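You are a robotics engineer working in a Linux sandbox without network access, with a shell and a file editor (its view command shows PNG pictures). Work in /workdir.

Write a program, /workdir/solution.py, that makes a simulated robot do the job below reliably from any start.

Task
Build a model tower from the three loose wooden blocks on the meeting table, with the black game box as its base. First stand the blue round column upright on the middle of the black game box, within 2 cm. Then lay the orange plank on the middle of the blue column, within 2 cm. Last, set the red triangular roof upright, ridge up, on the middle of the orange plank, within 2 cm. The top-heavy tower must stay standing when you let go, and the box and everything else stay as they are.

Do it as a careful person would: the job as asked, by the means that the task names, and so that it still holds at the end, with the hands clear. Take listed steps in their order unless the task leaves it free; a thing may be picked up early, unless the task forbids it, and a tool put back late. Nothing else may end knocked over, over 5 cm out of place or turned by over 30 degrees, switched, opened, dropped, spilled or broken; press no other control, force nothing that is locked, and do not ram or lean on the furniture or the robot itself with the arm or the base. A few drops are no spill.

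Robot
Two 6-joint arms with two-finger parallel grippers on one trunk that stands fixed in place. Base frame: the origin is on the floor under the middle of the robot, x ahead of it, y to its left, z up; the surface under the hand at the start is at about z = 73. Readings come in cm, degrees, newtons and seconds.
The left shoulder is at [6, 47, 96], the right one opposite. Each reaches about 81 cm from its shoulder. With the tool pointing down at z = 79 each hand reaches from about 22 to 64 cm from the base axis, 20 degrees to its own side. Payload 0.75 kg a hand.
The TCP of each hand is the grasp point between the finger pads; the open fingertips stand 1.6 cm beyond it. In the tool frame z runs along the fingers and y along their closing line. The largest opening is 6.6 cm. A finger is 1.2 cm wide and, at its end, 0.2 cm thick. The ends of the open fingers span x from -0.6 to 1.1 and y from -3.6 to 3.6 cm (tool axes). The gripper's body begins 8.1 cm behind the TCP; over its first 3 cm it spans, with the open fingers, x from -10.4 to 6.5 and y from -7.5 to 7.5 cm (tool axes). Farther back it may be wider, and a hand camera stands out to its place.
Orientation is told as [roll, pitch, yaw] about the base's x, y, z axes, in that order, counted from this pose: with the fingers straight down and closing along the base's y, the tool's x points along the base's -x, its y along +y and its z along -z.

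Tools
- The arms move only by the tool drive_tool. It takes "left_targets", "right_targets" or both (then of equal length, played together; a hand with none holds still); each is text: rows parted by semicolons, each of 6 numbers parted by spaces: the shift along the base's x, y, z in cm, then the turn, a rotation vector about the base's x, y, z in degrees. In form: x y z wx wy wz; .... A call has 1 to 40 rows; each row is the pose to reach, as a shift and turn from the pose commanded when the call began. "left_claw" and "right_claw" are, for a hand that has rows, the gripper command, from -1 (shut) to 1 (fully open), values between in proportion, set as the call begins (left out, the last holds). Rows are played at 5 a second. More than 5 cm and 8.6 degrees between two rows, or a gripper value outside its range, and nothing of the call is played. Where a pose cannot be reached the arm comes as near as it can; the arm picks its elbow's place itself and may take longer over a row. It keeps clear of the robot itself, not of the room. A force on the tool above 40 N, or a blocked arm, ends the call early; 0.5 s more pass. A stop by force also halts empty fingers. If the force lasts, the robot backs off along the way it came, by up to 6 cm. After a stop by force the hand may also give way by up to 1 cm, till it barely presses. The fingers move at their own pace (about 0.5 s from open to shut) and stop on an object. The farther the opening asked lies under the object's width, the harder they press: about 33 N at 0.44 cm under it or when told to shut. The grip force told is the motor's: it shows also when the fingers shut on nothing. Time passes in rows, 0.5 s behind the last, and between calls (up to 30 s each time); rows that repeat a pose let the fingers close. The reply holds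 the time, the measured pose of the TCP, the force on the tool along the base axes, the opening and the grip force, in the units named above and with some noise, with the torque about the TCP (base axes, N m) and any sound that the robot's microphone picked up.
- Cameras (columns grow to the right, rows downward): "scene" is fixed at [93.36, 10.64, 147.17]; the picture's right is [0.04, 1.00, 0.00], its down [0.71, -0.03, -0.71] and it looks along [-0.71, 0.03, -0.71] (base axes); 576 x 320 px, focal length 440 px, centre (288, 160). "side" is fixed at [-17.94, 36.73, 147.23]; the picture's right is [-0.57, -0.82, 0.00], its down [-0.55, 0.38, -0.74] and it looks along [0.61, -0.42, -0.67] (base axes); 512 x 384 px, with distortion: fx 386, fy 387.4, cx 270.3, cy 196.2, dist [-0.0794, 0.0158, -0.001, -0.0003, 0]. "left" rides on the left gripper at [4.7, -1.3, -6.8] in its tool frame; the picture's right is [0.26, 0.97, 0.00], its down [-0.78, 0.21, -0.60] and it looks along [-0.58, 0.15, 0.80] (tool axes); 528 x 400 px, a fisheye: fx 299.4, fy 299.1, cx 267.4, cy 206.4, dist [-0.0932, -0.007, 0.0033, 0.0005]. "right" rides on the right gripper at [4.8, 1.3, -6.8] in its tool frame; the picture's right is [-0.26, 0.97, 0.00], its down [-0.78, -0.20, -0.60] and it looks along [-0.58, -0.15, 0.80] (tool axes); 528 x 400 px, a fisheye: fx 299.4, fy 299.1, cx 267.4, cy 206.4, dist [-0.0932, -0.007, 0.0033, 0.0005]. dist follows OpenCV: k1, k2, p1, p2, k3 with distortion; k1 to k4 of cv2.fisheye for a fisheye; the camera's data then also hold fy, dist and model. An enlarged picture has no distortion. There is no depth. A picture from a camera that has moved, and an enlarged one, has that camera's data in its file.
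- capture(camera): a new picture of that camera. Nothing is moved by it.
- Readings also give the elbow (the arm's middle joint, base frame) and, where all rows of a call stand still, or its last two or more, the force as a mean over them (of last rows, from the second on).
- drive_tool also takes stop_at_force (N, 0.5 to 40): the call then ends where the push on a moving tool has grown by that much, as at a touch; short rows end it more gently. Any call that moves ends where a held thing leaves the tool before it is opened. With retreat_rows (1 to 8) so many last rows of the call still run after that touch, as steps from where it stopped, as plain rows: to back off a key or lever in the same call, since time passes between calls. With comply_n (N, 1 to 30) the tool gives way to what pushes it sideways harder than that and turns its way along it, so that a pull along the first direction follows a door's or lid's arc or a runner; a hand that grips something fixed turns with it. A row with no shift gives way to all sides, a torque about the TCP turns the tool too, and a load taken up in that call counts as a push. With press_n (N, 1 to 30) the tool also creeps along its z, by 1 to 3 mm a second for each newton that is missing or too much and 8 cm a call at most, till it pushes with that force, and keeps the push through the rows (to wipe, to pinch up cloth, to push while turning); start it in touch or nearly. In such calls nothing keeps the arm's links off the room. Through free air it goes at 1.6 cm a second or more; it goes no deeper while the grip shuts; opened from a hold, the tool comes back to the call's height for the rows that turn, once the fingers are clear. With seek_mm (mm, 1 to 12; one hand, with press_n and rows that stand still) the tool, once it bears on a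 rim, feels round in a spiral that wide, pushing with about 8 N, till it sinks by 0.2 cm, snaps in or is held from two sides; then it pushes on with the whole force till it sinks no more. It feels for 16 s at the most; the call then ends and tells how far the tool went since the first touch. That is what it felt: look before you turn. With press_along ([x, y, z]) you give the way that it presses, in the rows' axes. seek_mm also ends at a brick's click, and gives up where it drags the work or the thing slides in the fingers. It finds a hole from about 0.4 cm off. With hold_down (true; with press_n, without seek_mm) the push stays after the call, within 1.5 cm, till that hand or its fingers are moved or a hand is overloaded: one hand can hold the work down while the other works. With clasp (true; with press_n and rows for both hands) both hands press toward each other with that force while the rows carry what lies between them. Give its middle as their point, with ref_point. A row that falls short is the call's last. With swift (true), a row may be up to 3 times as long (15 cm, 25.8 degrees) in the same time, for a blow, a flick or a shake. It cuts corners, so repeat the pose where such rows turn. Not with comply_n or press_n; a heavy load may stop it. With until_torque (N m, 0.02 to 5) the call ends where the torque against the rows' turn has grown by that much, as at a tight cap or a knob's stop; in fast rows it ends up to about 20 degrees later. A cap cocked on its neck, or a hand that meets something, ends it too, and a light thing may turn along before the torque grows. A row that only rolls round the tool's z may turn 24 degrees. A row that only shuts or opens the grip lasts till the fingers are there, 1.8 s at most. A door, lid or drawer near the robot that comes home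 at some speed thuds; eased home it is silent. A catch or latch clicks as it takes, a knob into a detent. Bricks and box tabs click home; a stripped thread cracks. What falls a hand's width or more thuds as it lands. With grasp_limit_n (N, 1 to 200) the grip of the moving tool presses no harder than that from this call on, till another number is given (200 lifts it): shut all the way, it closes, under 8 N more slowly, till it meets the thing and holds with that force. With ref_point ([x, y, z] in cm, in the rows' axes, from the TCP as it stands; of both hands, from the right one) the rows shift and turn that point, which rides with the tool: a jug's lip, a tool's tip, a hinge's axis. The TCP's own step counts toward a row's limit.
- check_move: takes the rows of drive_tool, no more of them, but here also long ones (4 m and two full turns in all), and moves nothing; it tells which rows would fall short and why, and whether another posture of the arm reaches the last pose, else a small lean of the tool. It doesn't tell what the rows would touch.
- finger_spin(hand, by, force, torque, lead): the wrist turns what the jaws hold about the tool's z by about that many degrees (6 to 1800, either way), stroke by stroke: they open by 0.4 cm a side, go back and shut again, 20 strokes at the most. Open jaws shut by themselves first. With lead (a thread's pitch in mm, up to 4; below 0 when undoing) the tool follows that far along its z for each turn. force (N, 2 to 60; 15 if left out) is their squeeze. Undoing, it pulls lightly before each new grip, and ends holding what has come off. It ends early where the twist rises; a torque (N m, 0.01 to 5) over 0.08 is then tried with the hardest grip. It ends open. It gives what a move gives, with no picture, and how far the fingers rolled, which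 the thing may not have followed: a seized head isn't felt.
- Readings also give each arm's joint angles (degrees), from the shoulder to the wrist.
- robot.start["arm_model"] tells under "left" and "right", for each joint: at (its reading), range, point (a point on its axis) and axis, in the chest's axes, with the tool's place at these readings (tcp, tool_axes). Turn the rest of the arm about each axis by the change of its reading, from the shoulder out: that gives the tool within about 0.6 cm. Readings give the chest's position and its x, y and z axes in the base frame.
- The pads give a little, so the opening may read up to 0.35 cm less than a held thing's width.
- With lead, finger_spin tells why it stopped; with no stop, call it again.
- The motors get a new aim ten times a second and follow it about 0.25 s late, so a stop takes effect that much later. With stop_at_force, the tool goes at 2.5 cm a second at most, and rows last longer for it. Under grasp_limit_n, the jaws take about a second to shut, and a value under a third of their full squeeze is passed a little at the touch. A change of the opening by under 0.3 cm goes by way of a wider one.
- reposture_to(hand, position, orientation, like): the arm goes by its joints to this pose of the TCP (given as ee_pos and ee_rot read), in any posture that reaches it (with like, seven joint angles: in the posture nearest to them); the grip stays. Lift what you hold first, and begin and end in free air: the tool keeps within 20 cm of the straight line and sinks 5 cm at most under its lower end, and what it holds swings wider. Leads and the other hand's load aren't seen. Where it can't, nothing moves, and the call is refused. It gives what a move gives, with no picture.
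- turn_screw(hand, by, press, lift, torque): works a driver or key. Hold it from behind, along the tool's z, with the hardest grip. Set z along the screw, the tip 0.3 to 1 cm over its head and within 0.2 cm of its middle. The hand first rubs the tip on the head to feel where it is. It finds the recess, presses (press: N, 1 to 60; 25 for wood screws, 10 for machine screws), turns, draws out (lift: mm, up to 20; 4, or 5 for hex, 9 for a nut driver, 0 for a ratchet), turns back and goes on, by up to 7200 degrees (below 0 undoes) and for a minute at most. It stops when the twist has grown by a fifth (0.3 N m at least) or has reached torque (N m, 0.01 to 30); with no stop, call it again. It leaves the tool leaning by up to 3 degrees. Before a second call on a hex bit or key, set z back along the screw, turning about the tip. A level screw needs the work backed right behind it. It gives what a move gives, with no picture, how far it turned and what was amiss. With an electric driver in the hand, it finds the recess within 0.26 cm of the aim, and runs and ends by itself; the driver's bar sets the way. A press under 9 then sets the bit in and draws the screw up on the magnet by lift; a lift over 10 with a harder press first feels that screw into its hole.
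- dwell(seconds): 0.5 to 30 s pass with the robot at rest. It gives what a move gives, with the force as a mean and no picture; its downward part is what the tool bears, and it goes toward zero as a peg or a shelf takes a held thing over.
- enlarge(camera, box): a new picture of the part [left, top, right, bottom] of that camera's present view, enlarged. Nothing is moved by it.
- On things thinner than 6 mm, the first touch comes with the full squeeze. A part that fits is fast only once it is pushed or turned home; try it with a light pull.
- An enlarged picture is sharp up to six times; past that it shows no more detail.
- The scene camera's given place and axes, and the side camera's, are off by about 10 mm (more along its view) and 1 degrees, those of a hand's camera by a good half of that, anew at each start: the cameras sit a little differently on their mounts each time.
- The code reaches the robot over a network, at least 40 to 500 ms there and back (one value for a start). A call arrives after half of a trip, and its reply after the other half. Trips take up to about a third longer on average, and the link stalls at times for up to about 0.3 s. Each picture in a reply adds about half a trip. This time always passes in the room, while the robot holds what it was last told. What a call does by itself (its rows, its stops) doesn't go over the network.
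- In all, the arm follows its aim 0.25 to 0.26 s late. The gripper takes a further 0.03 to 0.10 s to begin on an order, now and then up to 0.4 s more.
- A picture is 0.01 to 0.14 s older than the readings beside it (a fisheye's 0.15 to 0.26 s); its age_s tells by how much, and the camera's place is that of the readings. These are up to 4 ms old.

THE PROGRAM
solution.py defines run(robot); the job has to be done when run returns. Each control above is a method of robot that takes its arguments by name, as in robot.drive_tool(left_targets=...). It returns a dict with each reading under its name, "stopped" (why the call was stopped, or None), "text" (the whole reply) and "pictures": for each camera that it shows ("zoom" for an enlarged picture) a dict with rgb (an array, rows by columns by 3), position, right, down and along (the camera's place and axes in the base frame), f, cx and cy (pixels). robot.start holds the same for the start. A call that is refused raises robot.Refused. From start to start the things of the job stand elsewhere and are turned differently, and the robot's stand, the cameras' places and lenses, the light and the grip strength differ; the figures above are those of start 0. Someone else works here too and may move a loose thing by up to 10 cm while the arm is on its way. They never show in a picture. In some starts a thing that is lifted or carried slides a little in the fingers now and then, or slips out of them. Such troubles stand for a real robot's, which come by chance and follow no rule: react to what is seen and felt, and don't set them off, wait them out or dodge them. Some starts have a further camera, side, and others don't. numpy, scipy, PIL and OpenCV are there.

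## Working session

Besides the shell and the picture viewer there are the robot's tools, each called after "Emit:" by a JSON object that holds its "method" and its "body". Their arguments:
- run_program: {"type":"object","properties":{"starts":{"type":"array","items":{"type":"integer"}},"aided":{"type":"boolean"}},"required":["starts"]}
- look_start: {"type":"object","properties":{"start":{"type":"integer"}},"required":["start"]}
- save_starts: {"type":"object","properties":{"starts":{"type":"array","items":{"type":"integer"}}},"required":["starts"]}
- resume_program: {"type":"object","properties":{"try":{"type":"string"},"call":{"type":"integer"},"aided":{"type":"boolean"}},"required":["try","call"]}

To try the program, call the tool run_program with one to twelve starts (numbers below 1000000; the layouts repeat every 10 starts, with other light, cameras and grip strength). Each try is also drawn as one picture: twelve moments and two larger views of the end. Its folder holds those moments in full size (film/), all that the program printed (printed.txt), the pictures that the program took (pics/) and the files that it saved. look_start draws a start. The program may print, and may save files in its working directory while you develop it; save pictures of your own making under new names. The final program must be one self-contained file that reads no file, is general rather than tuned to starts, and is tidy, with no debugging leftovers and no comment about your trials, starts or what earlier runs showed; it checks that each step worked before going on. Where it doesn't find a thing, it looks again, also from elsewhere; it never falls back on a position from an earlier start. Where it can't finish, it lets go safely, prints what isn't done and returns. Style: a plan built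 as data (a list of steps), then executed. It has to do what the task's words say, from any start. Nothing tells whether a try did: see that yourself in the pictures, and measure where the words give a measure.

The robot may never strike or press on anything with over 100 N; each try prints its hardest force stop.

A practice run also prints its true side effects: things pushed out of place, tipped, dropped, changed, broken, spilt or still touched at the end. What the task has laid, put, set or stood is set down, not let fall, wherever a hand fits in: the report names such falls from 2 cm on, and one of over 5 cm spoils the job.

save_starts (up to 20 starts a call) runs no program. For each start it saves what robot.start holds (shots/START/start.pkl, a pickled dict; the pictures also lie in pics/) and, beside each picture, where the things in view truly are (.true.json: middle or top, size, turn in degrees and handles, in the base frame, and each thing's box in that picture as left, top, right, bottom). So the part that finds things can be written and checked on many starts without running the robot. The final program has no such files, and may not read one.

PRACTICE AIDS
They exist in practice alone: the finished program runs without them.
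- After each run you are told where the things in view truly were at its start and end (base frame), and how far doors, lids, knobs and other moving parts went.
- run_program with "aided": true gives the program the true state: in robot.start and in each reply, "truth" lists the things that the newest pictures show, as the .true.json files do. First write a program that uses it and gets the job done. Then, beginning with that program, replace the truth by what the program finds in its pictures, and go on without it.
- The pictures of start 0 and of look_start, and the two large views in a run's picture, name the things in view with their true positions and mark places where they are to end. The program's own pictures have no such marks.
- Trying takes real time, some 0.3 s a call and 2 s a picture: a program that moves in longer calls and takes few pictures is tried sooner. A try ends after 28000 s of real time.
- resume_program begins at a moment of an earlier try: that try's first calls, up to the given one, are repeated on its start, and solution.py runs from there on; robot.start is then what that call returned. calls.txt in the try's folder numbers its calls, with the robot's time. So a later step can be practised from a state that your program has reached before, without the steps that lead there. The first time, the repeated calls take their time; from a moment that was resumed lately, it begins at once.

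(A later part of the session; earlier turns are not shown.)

View /workdir/runs/007_start3/film.png

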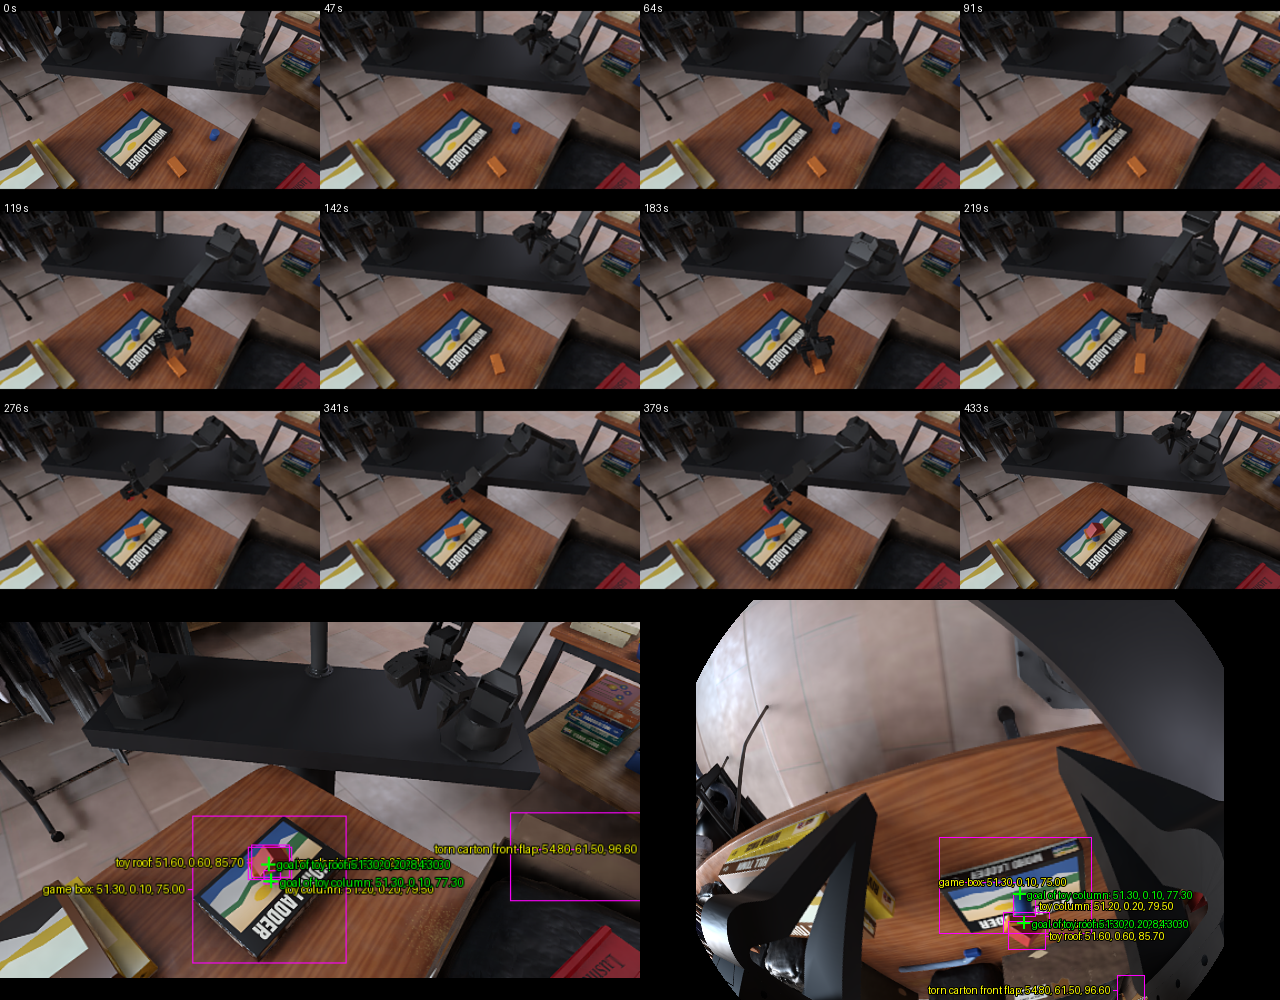

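Emit:
{"method": "run_program", "body": {"starts": [6,7,8,9], "aided": true}}

```text
start 6: the program ran to its end; ended at 203 s after 172 calls; force stops 0; side effects: none; picture: runs/008_start6/film.png
truly, at the start (base frame, cm): toy column middle [50.3, 21.8, 75.5], turned 86.0 degrees; game box middle [51.8, -3.8, 75.0], turned -56.0 degrees; toy plank middle [63.6, 18.2, 74.0], turned -135.0 degrees; toy roof middle [29.0, -17.8, 74.7], turned -135.0 degrees; torn carton front flap middle [61.8, 54.5, 96.6], turned to 100.0 degrees (shut 0.0, open 130.0); bag of wetsuits middle [79.8, 44.9, 91.3], turned -118.0 degrees; torn carton middle [79.8, 44.9, 83.0], turned -118.0 degrees
truly, at the end (base frame, cm): toy column middle [51.8, -3.8, 79.5], turned 3.0 degrees; game box middle [51.8, -3.8, 75.0], turned -56.0 degrees; toy plank middle [52.1, -4.2, 83.0], turned 135.0 degrees; toy roof middle [52.4, -3.9, 85.7], turned 17.0 degrees; torn carton front flap middle [61.8, 54.5, 96.6], turned to 100.0 degrees (shut 0.0, open 130.0)
truly, parts that move: torn carton front flap turns from 0 (shut) to 130 (open) degrees: 100 at the start, 100 to 100 on the way, 100 at the end
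/0
127      eased, miss [ 0.03 -0.08  0.01 -0.09 -0.16 -0.19]
129    look r lid  roll -0.9 off [-0.3  0.5 -0.6] [ 2.4 -1.2 -0.5] sd 0.55 
129      inspect red roof True credit 0.89 shown 1.00 pinch [-0.04  0.12  1.25] err [ 0.06 -0.2   0.05] tilt 0.0/0
130    shut 3.89
132    look r lid  roll -0.9 off [-0.3  0.5 -0.6] [ 2.4 -1.2 -0.5] sd 0.52 load [np.float64(0.9), np.float64(0.97)] w 3.89 mid [ 0.24 -0.01  1.03] err [ 0.14 -0.06  0.11] tilt 1.5/0
132   place [52.5 -4.2 85.2] yaw -165 lean -29 d 54.6 q [ -19.   49. -138.]
132   vantage [-4.18 -7.38  0.  ]
132   route r worst 0.5 top 89
136    look r lid 168/174 168/174 167/174. roll 0.2 off [-0.4  0.6  0.3] [ 3.1 -1.7  1.3] sd 0.28 load [np.float64(0.99), np.float64(1.0)] w 3.89 mid [ 0.19 -0.01  1.13] err [-0.08 -0.08 -0.08] tilt 3.3/4
136      inspect orange plank True credit 0.90 shown 0.99 pinch [ 2.24 -7.82  8.17] err [ 0.04 -0.04 -0.  ] tilt 0.0/0
136   route r worst 0.9 top 90
139    look r lid 97/98 97/98 95/97. roll -0.0 off [-0.4  0.6  0.4] [ 3.2 -1.7  1.4] sd 0.32 load [np.float64(0.98), np.float64(0.95)] w 3.89 mid [ 0.18 -0.01  1.13] err [ 0.04 -0.03  0.05] tilt 3.1/4
144      eased, miss [-0.1   0.01 -0.07  0.22  0.14  0.19]
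146    look r lid 124/126 124/126 122/125. roll 0.1 off [-0.5  0.6  0.4] [ 3.3 -1.6  1.5] sd 0.24 load [np.float64(0.94), np.float64(0.91)] w 3.89 mid [ 0.17 -0.01  1.12] err [ 0.02 -0.   -0.  ] tilt 0.2/1
151      eased, miss [-0.11 -0.1  -0.57 -0.49  0.61 -0.12]
153    look r lid 123/125 123/125 122/124. roll 0.2 off [-0.5  0.6  0.4] [ 3.3 -1.7  1.6] sd 0.21 load [np.float64(0.92), np.float64(0.99)] w 3.89 mid [ 0.19 -0.01  1.14] err [-0.04 -0.02  0.08] tilt 1.3/0
155      eased, miss [-0.02 -0.02  0.05 -0.   -0.15 -0.02]
157    look r lid 121/124 121/124 121/124. roll 0.2 off [-0.5  0.6  0.4] [ 3.4 -1.7  1.5] sd 0.19 load [np.float64(0.93), np.float64(0.92)] w 3.89 mid [ 0.17 -0.01  1.12] err [-0.01 -0.01  0.02] tilt 0.6/1
161    touch_down True gap 0.53 moved [ 0.18  0.21 -0.54  0.56 -0.45  0.16]
165    look r lid 238/242 238/242 238/242. roll -0.0 off [-0.5  0.6  0.3] [ 3.3 -1.6  1.4] sd 0.27 
165      inspect red roof True credit 0.90 shown 1.00 pinch [2.17 0.2  8.31] err [ 0.06 -0.1   0.05] tilt 0.0/0
165   PUT [0.25, 0.35, 0.22]
165   route r worst 1.1 top 101
172 survey {'me box': ([51.9, -3.9, 77.0], -56, 0), 'column': ([52.1, -4.1, 77.0], 125, 0), ' plank': ([52.4, -4.3, 82.0], -45, 0), 'd roof': ([52.5, -4.1, 84.0], -164, 0)} cpu 39
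172 cpu 39 extra pics None

start 7: the program ran to its end; ended at 285 s after 171 calls; force stops 0; side effects: none; picture: runs/008_start7/film.png
truly, at the start (base frame, cm): toy column middle [50.3, 32.6, 75.5], turned 63.0 degrees; game box middle [51.8, 4.6, 75.0], turned 14.0 degrees; toy plank middle [42.6, 33.4, 74.0], turned -135.0 degrees; toy roof middle [21.5, -3.0, 74.7], turned -135.0 degrees; torn carton front flap middle [54.8, 61.5, 96.6], turned to 100.0 degrees (shut 0.0, open 130.0); bag of wetsuits middle [72.7, 52.0, 91.3], turned -118.0 degrees; torn carton middle [72.7, 52.0, 83.0], turned -118.0 degrees
truly, at the end (base frame, cm): toy column middle [51.7, 4.6, 79.5], turned 18.0 degrees; game box middle [51.8, 4.6, 75.0], turned 14.0 degrees; toy plank middle [52.0, 4.5, 83.0], turned 135.0 degrees; toy roof middle [52.0, 4.3, 85.7], turned -45.0 degrees; torn carton front flap middle [54.8, 61.5, 96.6], turned to 100.0 degrees (shut 0.0, open 130.0)
truly, parts that move: torn carton front flap turns from 0 (shut) to 130 (open) degrees: 100 at the start, 100 to 100 on the way, 100 at the end
d 0.55 
137      inspect red roof True credit 1.00 shown 1.00 pinch [-0.03  0.04  1.18] err [ 0.26 -0.16  0.05] tilt 0.0/0
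138    shut 3.9
140    look l lid  roll 0.9 off [-0.6 -0.2 -0.4] [-0.7 -1.6  0.9] sd 0.51 load [np.float64(0.83), np.float64(0.95)] w 3.90 mid [0.51 0.01 0.9 ] err [ 0.34 -0.08  0.07] tilt 0.8/0
140   place [52.   5.  85.1] yaw -47 lean 29 d 52.9 q [-3. 40.  7.]
140   vantage [-8.63 -3.94  0.  ]
140   route l worst 103.2 top 89
143    look l lid 85/86 85/86 85/86. roll 0.4 off [-0.8 -0.3  0.4] [-1.9 -2.2  0.2] sd 0.24 load [np.float64(0.05), np.float64(0.35), np.float64(0.34), np.float64(0.38), np.float64(0.25), np.float64(0.18), np.float64(0.24), np.float64(0.42), np.float64(0.31), np.float64(0.81), np.float64(0.22), np.float64(0.22), np.float64(0.24), np.float64(0.14), np.float64(0.38), np.float64(0.39), np.float64(0.25), np.float64(0.28), np.float64(0.34), np.float64(0.22), np.float64(0.23), np.float64(0.23), np.float64(0.34), np.float64(0.35), np.float64(0.83), np.float64(0.95)] w 3.87 mid [1.7  0.04 3.15] err [ 0.1   0.03 -0.14] tilt 1.7/2
143      inspect orange plank True credit 0.84 shown 1.00 pinch [-4.35 -9.52  7.28] err [ 0.25  0.04 -0.  ] tilt 0.0/0
143   route l worst 0.1 top 92
146    look l lid 87/88 87/88 87/89. roll 0.3 off [-0.7 -0.1  0.4] [-1.3 -2.3  0.4] sd 0.34 load [np.float64(0.35), np.float64(1.0)] w 3.87 mid [1.96 0.03 3.62] err [ 0.04  0.08 -0.03] tilt 1.1/1
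151      eased, miss [-0.09 -0.05  0.33 -0.19 -0.2  -0.11]
153    look l lid 112/115 112/115 112/115. roll 0.3 off [-0.6 -0.1  0.4] [-1.3 -2.2  0.3] sd 0.25 load [np.float64(0.98), np.float64(0.97)] w 3.87 mid [1.95 0.03 3.63] err [ 0.04  0.11 -0.07] tilt 0.3/1
155      eased, miss [ 0.    0.1  -0.01 -0.13  0.2   0.14]
157    look l lid 120/123 120/123 120/123. roll 0.4 off [-0.6 -0.1  0.4] [-1.3 -2.1  0.3] sd 0.21 load [np.float64(0.98), np.float64(0.98)] w 3.87 mid [1.94 0.03 3.64] err [ 0.05  0.09 -0.01] tilt 0.2/1
160    touch_down True gap 0.53 moved [-0.05 -0.02 -0.58 -0.   -0.    0.01]
164    look l lid 225/229 225/229 225/229. roll 0.2 off [-0.6 -0.1  0.4] [-1.3 -2.3  0.3] sd 0.25 
164      inspect red roof True credit 0.86 shown 1.00 pinch [ 5.13  0.33 10.37] err [0.04 0.17 0.05] tilt 0.0/0
164   PUT [0.1, 0.28, 0.13]
164   route l worst 0.2 top 101
171 survey {'me box': ([51.4, 5.3, 77.0], 14, 0), 'column': ([51.5, 5.3, 77.0], 134, 0), ' plank': ([51.8, 5.2, 82.0], -45, 0), 'd roof': ([51.7, 5.2, 84.0], 135, 0)} cpu 40
171 cpu 40 extra pics None

start 8: the program ran to its end; ended at 196 s after 141 calls; force stops 0; side effects: none; picture: runs/008_start8/film.png
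truly, at the start (base frame, cm): toy column middle [45.2, 5.9, 75.5], turned 13.0 degrees; game box middle [45.3, -14.7, 75.0], turned 72.0 degrees; toy plank middle [67.2, -14.5, 74.0], turned -180.0 degrees; toy roof middle [22.4, -20.9, 74.7], turned -180.0 degrees; game box middle [39.9, -56.8, 80.7], turned -81.0 degrees; game box middle [39.3, -54.3, 75.6], turned -77.0 degrees
truly, at the end (base frame, cm): toy column middle [45.5, -14.6, 79.5], turned 14.0 degrees; game box middle [45.3, -14.7, 75.0], turned 73.0 degrees; toy plank middle [45.3, -14.6, 83.0], turned -178.0 degrees; toy roof middle [45.4, -14.7, 85.7], turned 2.0 degrees; game box middle [39.9, -56.8, 80.7], turned -81.0 degrees; game box middle [39.3, -54.3, 75.6], turned -77.0 degrees
0.37 11.1 ] err [ 0.71 -0.37  0.05] tilt 0.0/0
 99      eased, miss [-0.08 -0.04  0.08  0.05 -0.03 -0.01]
101    look r lid  roll 0.7 off [ 0.2 -0.6  0.4] [-0.3  1.5  0.1] sd 0.59 
101      inspect red roof True credit 0.88 shown 1.00 pinch [ 1.37 -0.04  3.93] err [ 0.58 -0.33  0.05] tilt 0.0/0
104      eased, miss [-0.06 -0.07  0.03 -0.14  0.12 -0.19]
106    look r lid  roll 0.7 off [ 0.2 -0.6  0.4] [-0.3  1.6  0.1] sd 0.55 
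106      inspect red roof True credit 1.00 shown 1.00 pinch [0.14 0.02 1.21] err [ 0.29 -0.25  0.05] tilt 0.0/0
107    shut 3.88
109    look r lid  roll 0.6 off [ 0.1 -0.6  0.4] [-0.1  1.5  0.1] sd 0.52 load [np.float64(1.0), np.float64(0.98)] w 3.88 mid [0.25 0.01 1.18] err [ 0.28 -0.27  0.04] tilt 0.1/0
109   place [ 45.2 -15.   85.2] yaw 2 lean 22 d 45.7 q [-22.  46.  56.]
109   vantage [-2.77 -6.11  0.  ]
109   route r worst 0.6 top 89
113    look r lid 111/112 111/112 111/112. roll 0.4 off [ 0.1 -0.8 -0.1] [-1.3  1.6 -0.5] sd 0.33 load [np.float64(1.0), np.float64(0.98)] w 3.88 mid [0.28 0.01 1.16] err [0.02 0.15 0.09] tilt 0.8/1
113      inspect orange plank True credit 0.70 shown 1.00 pinch [-2.87 -6.59  9.54] err [ 0.06  0.24 -0.  ] tilt 0.0/0
113   route r worst 0.0 top 92
116    look r lid 178/181 178/181 178/181. roll 0.3 off [ 0.1 -0.9 -0.1] [-1.2  1.4 -0.5] sd 0.27 load [np.float64(1.0), np.float64(1.0)] w 3.88 mid [0.26 0.01 1.17] err [-0.01  0.15  0.02] tilt 0.4/1
121      eased, miss [ 0.03 -0.03  0.05 -0.04  0.01 -0.15]
123    look r lid 182/188 182/188 183/188. roll 0.4 off [ 0.2 -1.  -0.1] [-1.3  1.3 -0.5] sd 0.17 load [np.float64(0.97), np.float64(0.97)] w 3.88 mid [0.27 0.01 1.18] err [0.03 0.15 0.01] tilt 0.1/1
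125      eased, miss [ 0.02 -0.02  0.05  0.12  0.16 -0.05]
127    look r lid 187/188 187/188 188/188. roll 0.3 off [ 0.2 -1.  -0.1] [-1.3  1.2 -0.5] sd 0.14 load [np.float64(1.0), np.float64(1.0)] w 3.88 mid [0.27 0.01 1.17] err [0.06 0.12 0.02] tilt 0.3/1
130    touch_down True gap 0.46 moved [ 0.04  0.   -0.51  0.13 -0.38  0.26]
134    look r lid 277/289 277/289 278/291. roll 0.2 off [ 0.1 -0.9 -0.1] [-1.2  1.3 -0.5] sd 0.22 
134      inspect red roof True credit 0.87 shown 1.00 pinch [ 4.05 -0.13  9.08] err [-0.11  0.17  0.05] tilt 0.0/0
134   PUT [0.32, 0.15, 0.12]
134   route r worst 0.0 top 101
141 survey {'me box': ([45.2, -15.1, 77.0], 72, 0), 'column': ([45.4, -14.9, 77.0], -118, 0), ' plank': ([45.3, -14.9, 82.0], 1, 0), 'd roof': ([45.2, -14.9, 84.0], -178, 0)} cpu 34
141 cpu 34 extra pics None

start 9: the program ran to its end; ended at 215 s after 171 calls; force stops 0; side effects: none; picture: runs/008_start9/film.png
truly, at the start (base frame, cm): toy column middle [39.6, 25.6, 75.5], turned 147.0 degrees; game box middle [41.3, -9.2, 75.0], turned -135.0 degrees; toy plank middle [47.7, 14.5, 74.0], turned -135.0 degrees; toy roof middle [29.8, -31.0, 74.7], turned -135.0 degrees; torn carton front flap middle [51.2, 50.9, 96.6], turned to 100.0 degrees (shut 0.0, open 130.0); bag of wetsuits middle [69.2, 41.4, 91.3], turned -118.0 degrees; torn carton middle [69.2, 41.4, 83.0], turned -118.0 degrees
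truly, at the end (base frame, cm): toy column middle [41.1, -9.0, 79.5], turned 34.0 degrees; game box middle [41.3, -9.2, 75.0], turned -135.0 degrees; toy plank middle [41.2, -8.9, 83.0], turned 119.0 degrees; toy roof middle [41.2, -8.8, 85.7], turned 119.0 degrees; torn carton front flap middle [51.2, 50.9, 96.6], turned to 100.0 degrees (shut 0.0, open 130.0)
truly, parts that move: torn carton front flap turns from 0 (shut) to 130 (open) degrees: 100 at the start, 100 to 100 on the way, 100 at the end
 err [-0.01 -0.38  0.05] tilt 0.0/0
126      eased, miss [-0.05 -0.04  0.05 -0.46  0.21  0.16]
128    look r lid  roll 4.3 off [ 0.4 -0.1  0.2] [ 0.8  2.  -0.5] sd 0.51 
128      inspect red roof True credit 0.91 shown 1.00 pinch [ 0.76 -0.42  3.9 ] err [-0.26 -0.04  0.05] tilt 0.0/0
131      eased, miss [-0.07  0.04  0.01  0.02  0.1   0.1 ]
133    look r lid  roll 4.2 off [ 0.4 -0.1  0.1] [ 1.   1.9 -0.6] sd 0.52 
133      inspect red roof True credit 0.93 shown 1.00 pinch [ 0.01 -0.14  1.3 ] err [-0.31 -0.02  0.05] tilt 0.0/0
134    shut 3.9
136    look r lid  roll 4.2 off [ 0.4 -0.1  0.1] [ 0.8  2.  -0.6] sd 0.50 load [np.float64(0.94), np.float64(0.93)] w 3.90 mid [ 0.27 -0.    1.11] err [-0.32  0.06 -0.01] tilt 0.4/0
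136   place [41.4 -8.8 85.2] yaw -60 lean -16 d 51.5 q [17. 67. 95.]
136   vantage [-6.34 -7.06  0.  ]
136   route r worst 0.1 top 89
140    look r lid 147/152 147/152 144/152. roll 4.8 off [ 0.3 -0.   0.4] [0.8 2.5 0.4] sd 0.33 load [np.float64(0.99), np.float64(0.89)] w 3.90 mid [ 0.22 -0.    1.13] err [-0.28  0.07  0.03] tilt 1.6/1
140      inspect orange plank True credit 0.89 shown 1.00 pinch [ 2.99 -9.36  9.24] err [-0.09 -0.04 -0.  ] tilt 0.0/0
140   route r worst 0.2 top 91
143    look r lid 200/202 200/202 200/202. roll 4.3 off [ 0.2 -0.1  0.4] [1.  2.7 0.5] sd 0.32 load [np.float64(1.0), np.float64(0.86)] w 3.90 mid [ 0.2  -0.01  1.14] err [-0.15  0.05 -0.01] tilt 0.8/0
150      eased, miss [ 0.03  0.04  0.39 -0.11 -0.19  0.44]
152    look r lid 195/195 195/195 195/195. roll 4.7 off [ 0.4 -0.2  0.4] [1.4 2.7 0.5] sd 0.21 load [np.float64(0.95), np.float64(0.91)] w 3.90 mid [ 0.19 -0.01  1.16] err [-0.13 -0.08 -0.1 ] tilt 0.7/1
154      eased, miss [ 0.03  0.01 -0.05 -0.4   0.35  0.01]
156    look r lid 194/196 194/196 194/196. roll 4.7 off [ 0.4 -0.2  0.4] [1.5 2.9 0.5] sd 0.18 load [np.float64(0.85), np.float64(0.85)] w 3.90 mid [ 0.17 -0.02  1.17] err [-0.08 -0.12 -0.03] tilt 0.5/1
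160    touch_down True gap 0.60 moved [ 0.01  0.08 -0.72  0.17 -0.15  0.15]
164    look r lid 292/294 292/294 292/294. roll 4.0 off [ 0.3 -0.2  0.4] [1.3 3.  0.4] sd 0.28 
164      inspect red roof True credit 1.00 shown 1.00 pinch [ 0.99 -0.48  9.73] err [-0.11 -0.13  0.05] tilt 0.0/0
164   PUT [0.26, 0.03, 0.14]
164   route r worst 0.2 top 101
171 survey {'me box': ([41.6, -9.0, 77.0], -134, 0), 'column': ([41.4, -8.9, 77.0], 128, 0), ' plank': ([41.4, -8.9, 82.0], -60, 0), 'd roof': ([41.4, -8.7, 84.0], -60, 0)} cpu 39
171 cpu 39 extra pics None
```

```bash
cd /workdir && for r in 6 7 8 9; do echo == $r; grep -E "Trouble|LEG|route|place|vantage|touch_down|sound" runs/008_start$r/printed.txt | cut -c1-140; done; sed 's/np.float64//g' runs/008_start7/printed.txt | grep -E "load" | cut -c1-330; cat t_looks.py
```

```text
== 6
  0 LEG blue column left cost 1.6 skew 0 [50.5 21.9 75.5] yaw 40 lean 38 d 48.3 q [  48.   55. -114.] 
  0   route r worst 1.2 top 101
  1   route l worst 11.5 top 101
 22   place [52.  -4.  79.4] yaw -46 lean 36 d 56.6 q [ 3. 34. -5.]
 22   route l worst 1.3 top 83
 41    touch_down True gap 0.63 moved [ 0.05  0.01 -0.62 -0.01  0.03  0.01]
 45 LEG orange plank left cost 7.6 skew -32 [63.9 18.1 74. ] yaw 11 lean 38 d 55.6 q [ 42.  41. -73.] 
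 45   route l worst 0.1 top 85
 75   place [50.8 -2.8 82.9] yaw -47 lean 36 d 54.8 q [ 2. 33. -2.]
 75   vantage [4.56 8.32 0.  ]
 75   route l worst 0.1 top 87
 78   route l worst 0.4 top 87
100    touch_down True gap 0.37 moved [ 0.18 -0.21 -0.28 -0.67 -0.44  0.05]
104   route l worst 10.4 top 101
111 LEG red roof right cost 2.8 skew 0 [ 29.1 -18.   74.3] yaw 45 lean -30 d 48.0 q [ 3. 78.  4.] 
111   route r worst 0.0 top 104
132   place [52.5 -4.2 85.2] yaw -165 lean -29 d 54.6 q [ -19.   49. -138.]
132   vantage [-4.18 -7.38  0.  ]
132   route r worst 0.5 top 89
136   route r worst 0.9 top 90
161    touch_down True gap 0.53 moved [ 0.18  0.21 -0.54  0.56 -0.45  0.16]
165   route r worst 1.1 top 101
== 7
  0 LEG blue column left cost 0.6 skew 0 [50.  33.6 75.5] yaw -80 lean -30 d 51.8 q [24. 77. 42.] 
  0   route r worst 103.1 top 101
  1   route l worst 7.6 top 102
Trouble: the blue column is not where it was seen.
 18   route l worst 2.2 top 101
 25 LEG blue column left cost 0.2 skew 0 [52.8 25.8 75.5] yaw 10 lean 23 d 45.2 q [ 27.  33. -61.] 
 25   route l worst 0.0 top 103
 48   place [51.5  5.2 79.4] yaw -35 lean 24 d 53.6 q [  5.  41. -11.]
 48   route l worst 0.0 top 83
 66    touch_down True gap 0.49 moved [ 0.09 -0.02 -0.37  0.01  0.01  0.02]
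 70 LEG orange plank left cost 1.4 skew 0 [42.1 34.3 74. ] yaw 44 lean 23 d 35.5 q [  43.   33. -111.] 
 70   route l worst 0.2 top 86
 90   place [51.5  5.4 83. ] yaw -46 lean 21 d 54.8 q [-2. 51.  5.]
 90   vantage [4.36 8.43 0.  ]
 90   route l worst 0.2 top 87
 99   route l worst 0.1 top 89
116    touch_down True gap 0.69 moved [ 0.2  -0.14 -0.71 -0.35 -0.34 -0.01]
120 LEG red roof left cost 4.9 skew -12 [21.3 -2.4 74.3] yaw -145 lean 30 d 49.7 q [-38.  54. 107.] 
120   route l worst 0.2 top 90
140   place [52.   5.  85.1] yaw -47 lean 29 d 52.9 q [-3. 40.  7.]
140   vantage [-8.63 -3.94  0.  ]
140   route l worst 103.2 top 89
143   route l worst 0.1 top 92
160    touch_down True gap 0.53 moved [-0.05 -0.02 -0.58 -0.   -0.    0.01]
164   route l worst 0.2 top 101
== 8
  0 LEG blue column right cost 1.5 skew 0 [45.1  5.7 75.5] yaw 70 lean 30 d 55.9 q [ 16.  38. -30.] 
  0   route l worst 0.0 top 101
  1   route r worst 0.3 top 96
 22   place [ 45.2 -15.   79.5] yaw 72 lean 30 d 42.5 q [ 41.  30. -73.]
 22   route r worst 0.9 top 83
 41    touch_down True gap 0.41 moved [ 0.14  0.15 -0.38  0.28 -0.3   0.17]
 45 LEG orange plank right cost 5.8 skew 0 [ 67.  -14.9  74. ] yaw 0 lean 37 d 58.3 q [-31.  41.  52.] 
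 45   route r worst 0.0 top 87
 65   place [ 45.4 -14.9  82.9] yaw 3 lean 37 d 41.7 q [-53.  34.  88.]
 65   vantage [-0.41  8.99  0.  ]
 65   route r worst 0.6 top 87
 68   route r worst 0.1 top 87
 83    touch_down True gap 0.50 moved [-0.08  0.01 -0.52  0.11  0.07  0.23]
 87 LEG red roof right cost 1.6 skew 0 [ 22.2 -21.2  74.3] yaw 179 lean 23 d 35.2 q [  22.   50. -149.] 
 87   route r worst 0.6 top 90
109   place [ 45.2 -15.   85.2] yaw 2 lean 22 d 45.7 q [-22.  46.  56.]
109   vantage [-2.77 -6.11  0.  ]
109   route r worst 0.6 top 89
113   route r worst 0.0 top 92
130    touch_down True gap 0.46 moved [ 0.04  0.   -0.51  0.13 -0.38  0.26]
134   route r worst 0.0 top 101
== 9
  0 LEG blue column left cost 1.1 skew 0 [39.2 25.3 75.5] yaw 50 lean 38 d 40.3 q [  46.   56. -135.] 
  0   route r worst 0.0 top 101
  1   route l worst 0.9 top 97
Trouble: the blue column is not where it was seen.
 15   route l worst 3.2 top 101
 22 LEG blue column left cost 1.1 skew 0 [34.5 19.6 75.5] yaw -100 lean -38 d 48.3 q [25. 79. 31.] 
 22   route l worst 0.0 top 103
 43   place [41.6 -8.9 79.4] yaw 137 lean -37 d 53.8 q [ 23.  29. 145.]
 43   route l worst 0.6 top 83
 61    touch_down True gap 0.07 moved [-0.01  0.01 -0.01  0.12  0.03  0.05]
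 65 LEG orange plank left cost 4.4 skew 0 [47.5 14.5 74. ] yaw 46 lean 30 d 52.7 q [  34.   64. -112.] 
 65   route l worst 0.6 top 87
 90   place [41.3 -8.9 82.8] yaw -61 lean 30 d 56.1 q [-4. 43.  6.]
 90   vantage [3.82 5.51 0.  ]
 90   route l worst 0.3 top 87
 94   route l worst 2.3 top 87
109    touch_down True gap 0.79 moved [ 0.06 -0.2  -0.65 -0.52 -0.41  0.05]
113 LEG red roof right cost 0.6 skew 0 [ 30.1 -31.   74.3] yaw 46 lean -15 d 34.6 q [-4. 47. -8.] 
113   route l worst 0.1 top 101
114   route r worst 0.0 top 104
136   place [41.4 -8.8 85.2] yaw -60 lean -16 d 51.5 q [17. 67. 95.]
136   vantage [-6.34 -7.06  0.  ]
136   route r worst 0.1 top 89
140   route r worst 0.2 top 91
160    touch_down True gap 0.60 moved [ 0.01  0.08 -0.72  0.17 -0.15  0.15]
164   route r worst 0.2 top 101
 48    look l lid  roll -0.5 off [0.2 0.4 0.3] [-0.6 -2.2 -0.4] sd 0.55 load [(0.62), (0.66), (0.66), (0.62), (0.45), (0.43), (0.65), (0.68), (0.68), (0.65), (0.65), (0.59), (0.41), (0.43), (0.69), (0.68), (0.3), (0.38), (0.69), (0.38), (0.31), (0.4), (0.63), (0.67), (0.5), (0.64), (0.37), (0.44), (0.65), (0.32), (0.41), (0.27),
 51    look l lid 179/183 179/183 180/184. roll 0.3 off [-0.6 -0.2  0.4] [-1.3 -2.1  0.1] sd 0.14 load [(0.86), (0.86)] w 3.42 mid [0.38 0.04 0.96] err [0.2  0.07 0.08] tilt 0.3/1
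 59    look l lid 128/130 128/130 128/129. roll 0.3 off [-0.7 -0.2  0.3] [-1.3 -2.2  0.1] sd 0.08 load [(0.68), (0.73), (0.74), (0.57), (0.56), (0.67), (0.68), (0.66), (0.72), (0.62), (0.68), (0.64), (0.36), (0.49), (0.55), (0.65), (0.52), (0.6), (0.66), (0.57), (0.41), (0.5), (0.5), (0.68), (0.46), (0.4), (0.6), (0.44), (0.69),
 63    look l lid 114/116 114/116 113/116. roll 0.4 off [-0.6 -0.2  0.3] [-1.3 -2.2  0.1] sd 0.07 load [(0.64), (0.64), (0.62), (0.57), (0.35), (0.59), (0.66), (0.59), (0.62), (0.64), (0.64), (0.58), (0.31), (0.48), (0.51), (0.63), (0.52), (0.48), (0.62), (0.54), (0.3), (0.51), (0.51), (0.69), (0.44), (0.55), (0.64), (0.49), (0.
 90    look l lid  roll -0.8 off [-0.3  0.   0.1] [-0.9 -1.8 -0.8] sd 0.52 load [(1.0), (0.99)] w 3.87 mid [ 0.27 -0.    1.12] err [0.38 0.46 0.02] tilt 0.9/0
 93    look l lid 142/148 142/148 143/148. roll 0.5 off [-0.3  0.1  0.2] [-0.8 -2.1  0.4] sd 0.30 load [(0.66), (0.88)] w 3.87 mid [0.43 0.   1.42] err [ 0.22  0.04 -0.13] tilt 3.6/2
102    look l lid 117/122 117/122 117/122. roll 0.1 off [-0.5 -0.1  0.3] [-1.2 -2.2  0.3] sd 0.24 load [(0.76), (0.88)] w 3.87 mid [ 0.41 -0.01  1.38] err [ 0.19 -0.02 -0.04] tilt 1.1/2
109    look l lid 142/147 142/147 143/146. roll 0.3 off [-0.6 -0.1  0.3] [-1.2 -2.2  0.3] sd 0.15 load [(0.89), (0.8)] w 3.87 mid [ 0.41 -0.02  1.37] err [ 0.15 -0.06 -0.07] tilt 0.2/1
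112    look l lid 141/146 141/146 141/146. roll 0.3 off [-0.6 -0.1  0.3] [-1.2 -2.2  0.3] sd 0.12 load [(0.89), (0.81)] w 3.87 mid [ 0.41 -0.02  1.38] err [ 0.16 -0.05 -0.01] tilt 0.1/1
140    look l lid  roll 0.9 off [-0.6 -0.2 -0.4] [-0.7 -1.6  0.9] sd 0.51 load [(0.83), (0.95)] w 3.90 mid [0.51 0.01 0.9 ] err [ 0.34 -0.08  0.07] tilt 0.8/0
143    look l lid 85/86 85/86 85/86. roll 0.4 off [-0.8 -0.3  0.4] [-1.9 -2.2  0.2] sd 0.24 load [(0.05), (0.35), (0.34), (0.38), (0.25), (0.18), (0.24), (0.42), (0.31), (0.81), (0.22), (0.22), (0.24), (0.14), (0.38), (0.39), (0.25), (0.28), (0.34), (0.22), (0.23), (0.23), (0.34), (0.35), (0.83), (0.95)] w 3.87 mid [1.7  0.04 3.
146    look l lid 87/88 87/88 87/89. roll 0.3 off [-0.7 -0.1  0.4] [-1.3 -2.3  0.4] sd 0.34 load [(0.35), (1.0)] w 3.87 mid [1.96 0.03 3.62] err [ 0.04  0.08 -0.03] tilt 1.1/1
153    look l lid 112/115 112/115 112/115. roll 0.3 off [-0.6 -0.1  0.4] [-1.3 -2.2  0.3] sd 0.25 load [(0.98), (0.97)] w 3.87 mid [1.95 0.03 3.63] err [ 0.04  0.11 -0.07] tilt 0.3/1
157    look l lid 120/123 120/123 120/123. roll 0.4 off [-0.6 -0.1  0.4] [-1.3 -2.1  0.3] sd 0.21 load [(0.98), (0.98)] w 3.87 mid [1.94 0.03 3.64] err [ 0.05  0.09 -0.01] tilt 0.2/1
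from dev import *
want=[int(a) for a in sys.argv[2:]]; ims=[]
for L in looks_of(sys.argv[1]):
    if L['call'] not in want: continue
    v=view_of(L); st=L['st']; ins=L['inspect']
    gs=[(LID,v.screens[BOX])]
    if v.held: gs.append((NB[st['load']],v.carrier@st['hold2']))
    if ins: gs.append((NB[ins[0]],v.carrier@inverse(ins[2])@ins[1])); print(L['call'],ins[3],np.array(gs[-1][0].looks(v,gs[-1][1])))
    ims.append(draw(v,gs,str(L['call'])))
grid(ims,3 if len(ims)>4 else 2,620 if len(ims)>4 else 800)
```

```bash
cd /workdir && sed 's/np.float64//g; s/load \[.*\] w/load w/' runs/008_start6/printed.txt | sed -n '/45 LEG/,/111 LEG/p' | cut -c1-220; sed 's/np.float64//g; s/load \[.*\] w/load w/' runs/008_start7/printed.txt | sed -n '1,22p;/ 90   place/,/120 LEG/p' | cut -c1-220; python t_looks.py 008_start7 48 63 93 140 143 157
```

```text
 45 LEG orange plank left cost 7.6 skew -32 [63.9 18.1 74. ] yaw 11 lean 38 d 55.6 q [ 42.  41. -73.] 
 45   route l worst 0.1 top 85
 48    look l lid  roll 0.8 off [-0.2 -0.8  0.3] [-1.3 -2.3 -1.3] sd 0.59 
 48      inspect orange plank True credit 0.90 shown 1.00 pinch [-5.8   3.51  8.3 ] err [0.73 0.64 0.  ] tilt 0.0/0
 55      eased, miss [-0.03 -0.02 -0.01  0.03  0.2   0.13]
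 57    look l lid  roll 0.8 off [-0.1 -0.8  0.3] [-1.4 -1.9 -1.4] sd 0.59 
 57      inspect orange plank True credit 0.90 shown 1.00 pinch [-1.39  1.05  3.41] err [ 0.73  0.56 -0.  ] tilt 0.0/0
 60      eased, miss [ 0.1   0.03  0.07 -0.19 -0.25  0.23]
 62    look l lid  roll 0.6 off [-0.1 -0.7  0.3] [-1.6 -1.7 -1.5] sd 0.56 
 62      inspect orange plank True credit 0.87 shown 1.00 pinch [-0.63  0.22  0.85] err [0.87 0.64 0.  ] tilt 0.0/0
 66      eased, miss [ 0.05  0.01  0.25  0.18 -0.26  0.07]
 68    look l lid  roll 0.8 off [-0.  -0.6  0.3] [-1.5 -2.  -1.3] sd 0.55 
 68      inspect orange plank True credit 0.73 shown 1.00 pinch [ 0.53 -0.07  0.7 ] err [0.25 0.31 0.  ] tilt 0.0/0
 72      eased, miss [ 0.25 -0.03  0.28 -0.09 -0.6   0.33]
 73    shut 3.92
 75    look l lid  roll 0.8 off [-0.1 -0.7  0.2] [-1.6 -1.9 -1.3] sd 0.54 load w 3.92 mid [-1.21  0.08  2.09] err [ 1.03  0.63 -0.17] tilt 0.8/0
 75   place [50.8 -2.8 82.9] yaw -47 lean 36 d 54.8 q [ 2. 33. -2.]
 75   vantage [4.56 8.32 0.  ]
 75   route l worst 0.1 top 87
 78    look l lid 128/134 128/134 135/138. roll 2.0 off [-0.2 -0.7  0.4] [-1.8 -2.2  0.3] sd 0.23 load w 3.92 mid [-1.19  0.08  2.07] err [ 0.4  -0.12 -0.28] tilt 1.8/2
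 78      inspect blue column True credit 0.82 shown 1.00 pinch [ 6.49 -8.17  9.56] err [ 0.18 -0.13 -0.  ] tilt 0.0/0
 78   route l worst 0.4 top 87
 81    look l lid 98/98 98/98 102/102. roll 2.1 off [-0.4 -0.9  0.7] [-2.2 -1.8 -0.1] sd 0.29 load w 3.92 mid [-1.1   0.17  1.93] err [ 0.3  -0.03  0.09] tilt 2.7/1
 86      eased, miss [-0.04 -0.1   0.03  0.08 -0.01  0.25]
 88    look l lid 94/103 94/103 94/102. roll 2.3 off [-0.5 -1.   0.6] [-2.3 -2.  -0.2] sd 0.19 load w 3.92 mid [-1.1   0.17  1.94] err [ 0.23 -0.03  0.07] tilt 0.2/3
 92      eased, miss [-0.12 -0.06  0.24  0.02 -0.2  -0.18]
 94    look l lid 93/99 93/99 93/99. roll 2.4 off [-0.5 -1.   0.6] [-2.3 -2.1 -0.1] sd 0.15 load w 3.92 mid [-1.11  0.16  1.93] err [ 0.2  -0.02  0.09] tilt 0.2/3
100    touch_down True gap 0.37 moved [ 0.18 -0.21 -0.28 -0.67 -0.44  0.05]
104    look l lid 130/141 130/141 131/141. roll 2.4 off [-0.5 -1.   0.6] [-2.4 -2.1 -0.1] sd 0.22 
104      inspect orange plank False credit 0.24 shown 1.00 pinch [-8.21  0.23  5.95] err [ 0.26 -0.07 -0.  ] tilt 0.0/0
104   PUT [0.25, 0.35, inf]
104   route l worst 10.4 top 101
111 survey {'me box': ([51.9, -3.9, 77.0], -56, 0), 'column': ([52.1, -4.1, 77.0], 125, 0), 'd roof': ([29.1, -18.0, 73.0], 45, 0), ' plank': ([52.4, -4.3, 82.0], -45, 0)} cpu 35
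111 LEG red roof right cost 2.8 skew 0 [ 29.1 -18.   74.3] yaw 45 lean -30 d 48.0 q [ 3. 78.  4.] 
  0 survey {'me box': ([51.4, 5.3, 77.0], 14, 0), 'd roof': ([21.3, -2.4, 73.0], 47, 0), ' plank': ([42.1, 34.3, 73.0], 44, 0), 'column': ([50.0, 33.6, 73.0], 0, 0)} cpu 22
  0 LEG blue column left cost 0.6 skew 0 [50.  33.6 75.5] yaw -80 lean -30 d 51.8 q [24. 77. 42.] 
  0   route r worst 103.1 top 101
  1   route l worst 7.6 top 102
  4    look l lid  roll -0.9 off [ 0.4  0.3 -0. ] [-0.1 -1.5 -0.8] sd 0.89 
  4      inspect blue column True credit 0.76 shown 1.00 pinch [-0.62 -2.86 12.32] err [ 0.76  0.44 -0.  ] tilt 0.0/0
 15      eased, miss [ 0.03 -0.05  0.27 -0.07 -0.14  0.04]
 17    look l lid  roll -0.9 off [0.4 0.4 0.1] [-0.  -1.5 -0.8] sd 0.75 
 17      inspect blue column False credit 0.00 shown 1.00 pinch [ 0.51 -2.1   4.82] err [-2.22  9.01 -0.  ] tilt 0.0/0
Trouble: the blue column is not where it was seen.
 18   route l worst 2.2 top 101
 25 survey {'me box': ([51.4, 5.3, 77.0], 14, 0), 'd roof': ([21.3, -2.4, 73.0], 47, 0), ' plank': ([42.1, 34.3, 73.0], 44, 0), 'column': ([52.8, 25.8, 73.0], 0, 0)} cpu 27
 25 LEG blue column left cost 0.2 skew 0 [52.8 25.8 75.5] yaw 10 lean 23 d 45.2 q [ 27.  33. -61.] 
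 25   route l worst 0.0 top 103
 30    look l lid 18/30 18/30 18/31...................... roll -0.3 off [0.2 0.4 0.3] [-0.3 -2.  -0.3] sd 0.77 
 30      inspect blue column True credit 0.79 shown 1.00 pinch [-5.24 -0.92 11.46] err [ 0.68  0.85 -0.  ] tilt 0.0/0
 38      eased, miss [-0.01 -0.02  0.02 -0.02 -0.16  0.04]
 40    look l lid  roll -0.3 off [0.1 0.4 0.3] [-0.3 -2.1 -0.3] sd 0.69 
 40      inspect blue column True credit 0.71 shown 1.00 pinch [-1.12 -0.08  5.21] err [ 0.79  0.65 -0.  ] tilt 0.0/0
 43      eased, miss [-0.07 -0.01 -0.    0.05  0.42  0.16]
 45    look l lid  roll -0.5 off [0.2 0.3 0.3] [-0.5 -2.2 -0.4] sd 0.61 
 45      inspect blue column True credit 0.63 shown 1.00 pinch [0.08 0.02 2.46] err [0.82 0.64 0.  ] tilt 0.0/0
 90   place [51.5  5.4 83. ] yaw -46 lean 21 d 54.8 q [-2. 51.  5.]
 90   vantage [4.36 8.43 0.  ]
 90   route l worst 0.2 top 87
 93    look l lid 142/148 142/148 143/148. roll 0.5 off [-0.3  0.1  0.2] [-0.8 -2.1  0.4] sd 0.30 load w 3.87 mid [0.43 0.   1.42] err [ 0.22  0.04 -0.13] tilt 3.6/2
 93      inspect blue column False credit 0.40 shown 1.00 pinch [ 4.22 -9.23 11.89] err [ 0.21 -0.69 -0.  ] tilt 0.0/0
 99 survey {'me box': ([51.4, 5.3, 77.0], 14, 0), 'd roof': ([21.3, -2.4, 73.0], 47, 0), 'column': ([51.5, 5.3, 77.0], 134, 0)} cpu 35
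 99   route l worst 0.1 top 89
102    look l lid 117/122 117/122 117/122. roll 0.1 off [-0.5 -0.1  0.3] [-1.2 -2.2  0.3] sd 0.24 load w 3.87 mid [ 0.41 -0.01  1.38] err [ 0.19 -0.02 -0.04] tilt 1.1/2
107      eased, miss [-0.03 -0.1   0.04  0.05  0.03  0.06]
109    look l lid 142/147 142/147 143/146. roll 0.3 off [-0.6 -0.1  0.3] [-1.2 -2.2  0.3] sd 0.15 load w 3.87 mid [ 0.41 -0.02  1.37] err [ 0.15 -0.06 -0.07] tilt 0.2/1
110      eased, miss [-0.07 -0.01 -0.11 -0.09 -0.02  0.14]
112    look l lid 141/146 141/146 141/146. roll 0.3 off [-0.6 -0.1  0.3] [-1.2 -2.2  0.3] sd 0.12 load w 3.87 mid [ 0.41 -0.02  1.38] err [ 0.16 -0.05 -0.01] tilt 0.1/1
116    touch_down True gap 0.69 moved [ 0.2  -0.14 -0.71 -0.35 -0.34 -0.01]
120    look l lid 265/268 265/268 265/268. roll 0.2 off [-0.5 -0.1  0.3] [-1.3 -2.4  0.3] sd 0.19 
120      inspect orange plank True credit 0.78 shown 1.00 pinch [-5.1  -0.49  8.19] err [ 0.16 -0.01 -0.  ] tilt 0.0/0
120   PUT [0.1, 0.28, inf]
120 LEG red roof left cost 4.9 skew -12 [21.3 -2.4 74.3] yaw -145 lean 30 d 49.7 q [-38.  54. 107.] 
93 0.40101060825510637 [1.   0.96 2.63]
143 0.8414440520898916 [1.   0.99 1.88]
```

View /workdir/view/a.png

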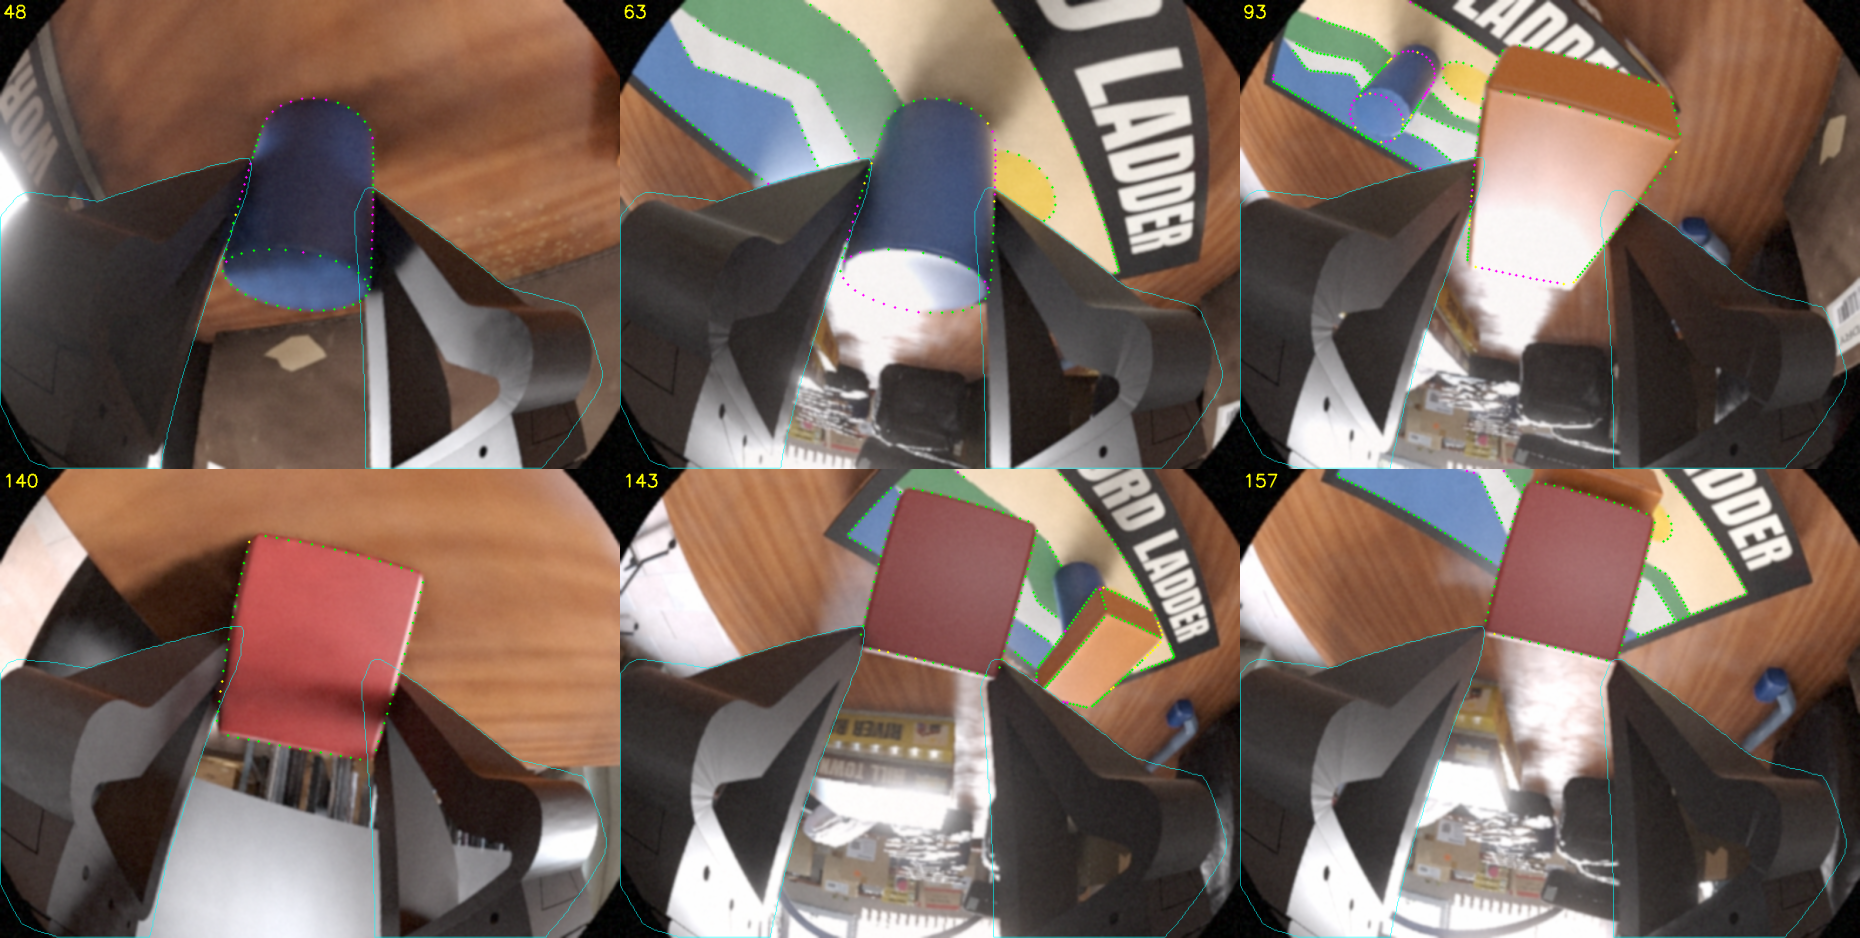

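```bash
cd /workdir && python t_looks.py 008_start6 57 62 68 75 94 104
```

```text
57 0.9004314402440288 [1.   0.99 0.95]
62 0.8709874227352435 [1.   0.96 1.  ]
68 0.7302689312583395 [1.   0.96 1.12]
104 0.24387667883540945 [1.   0.12 0.  ]
```

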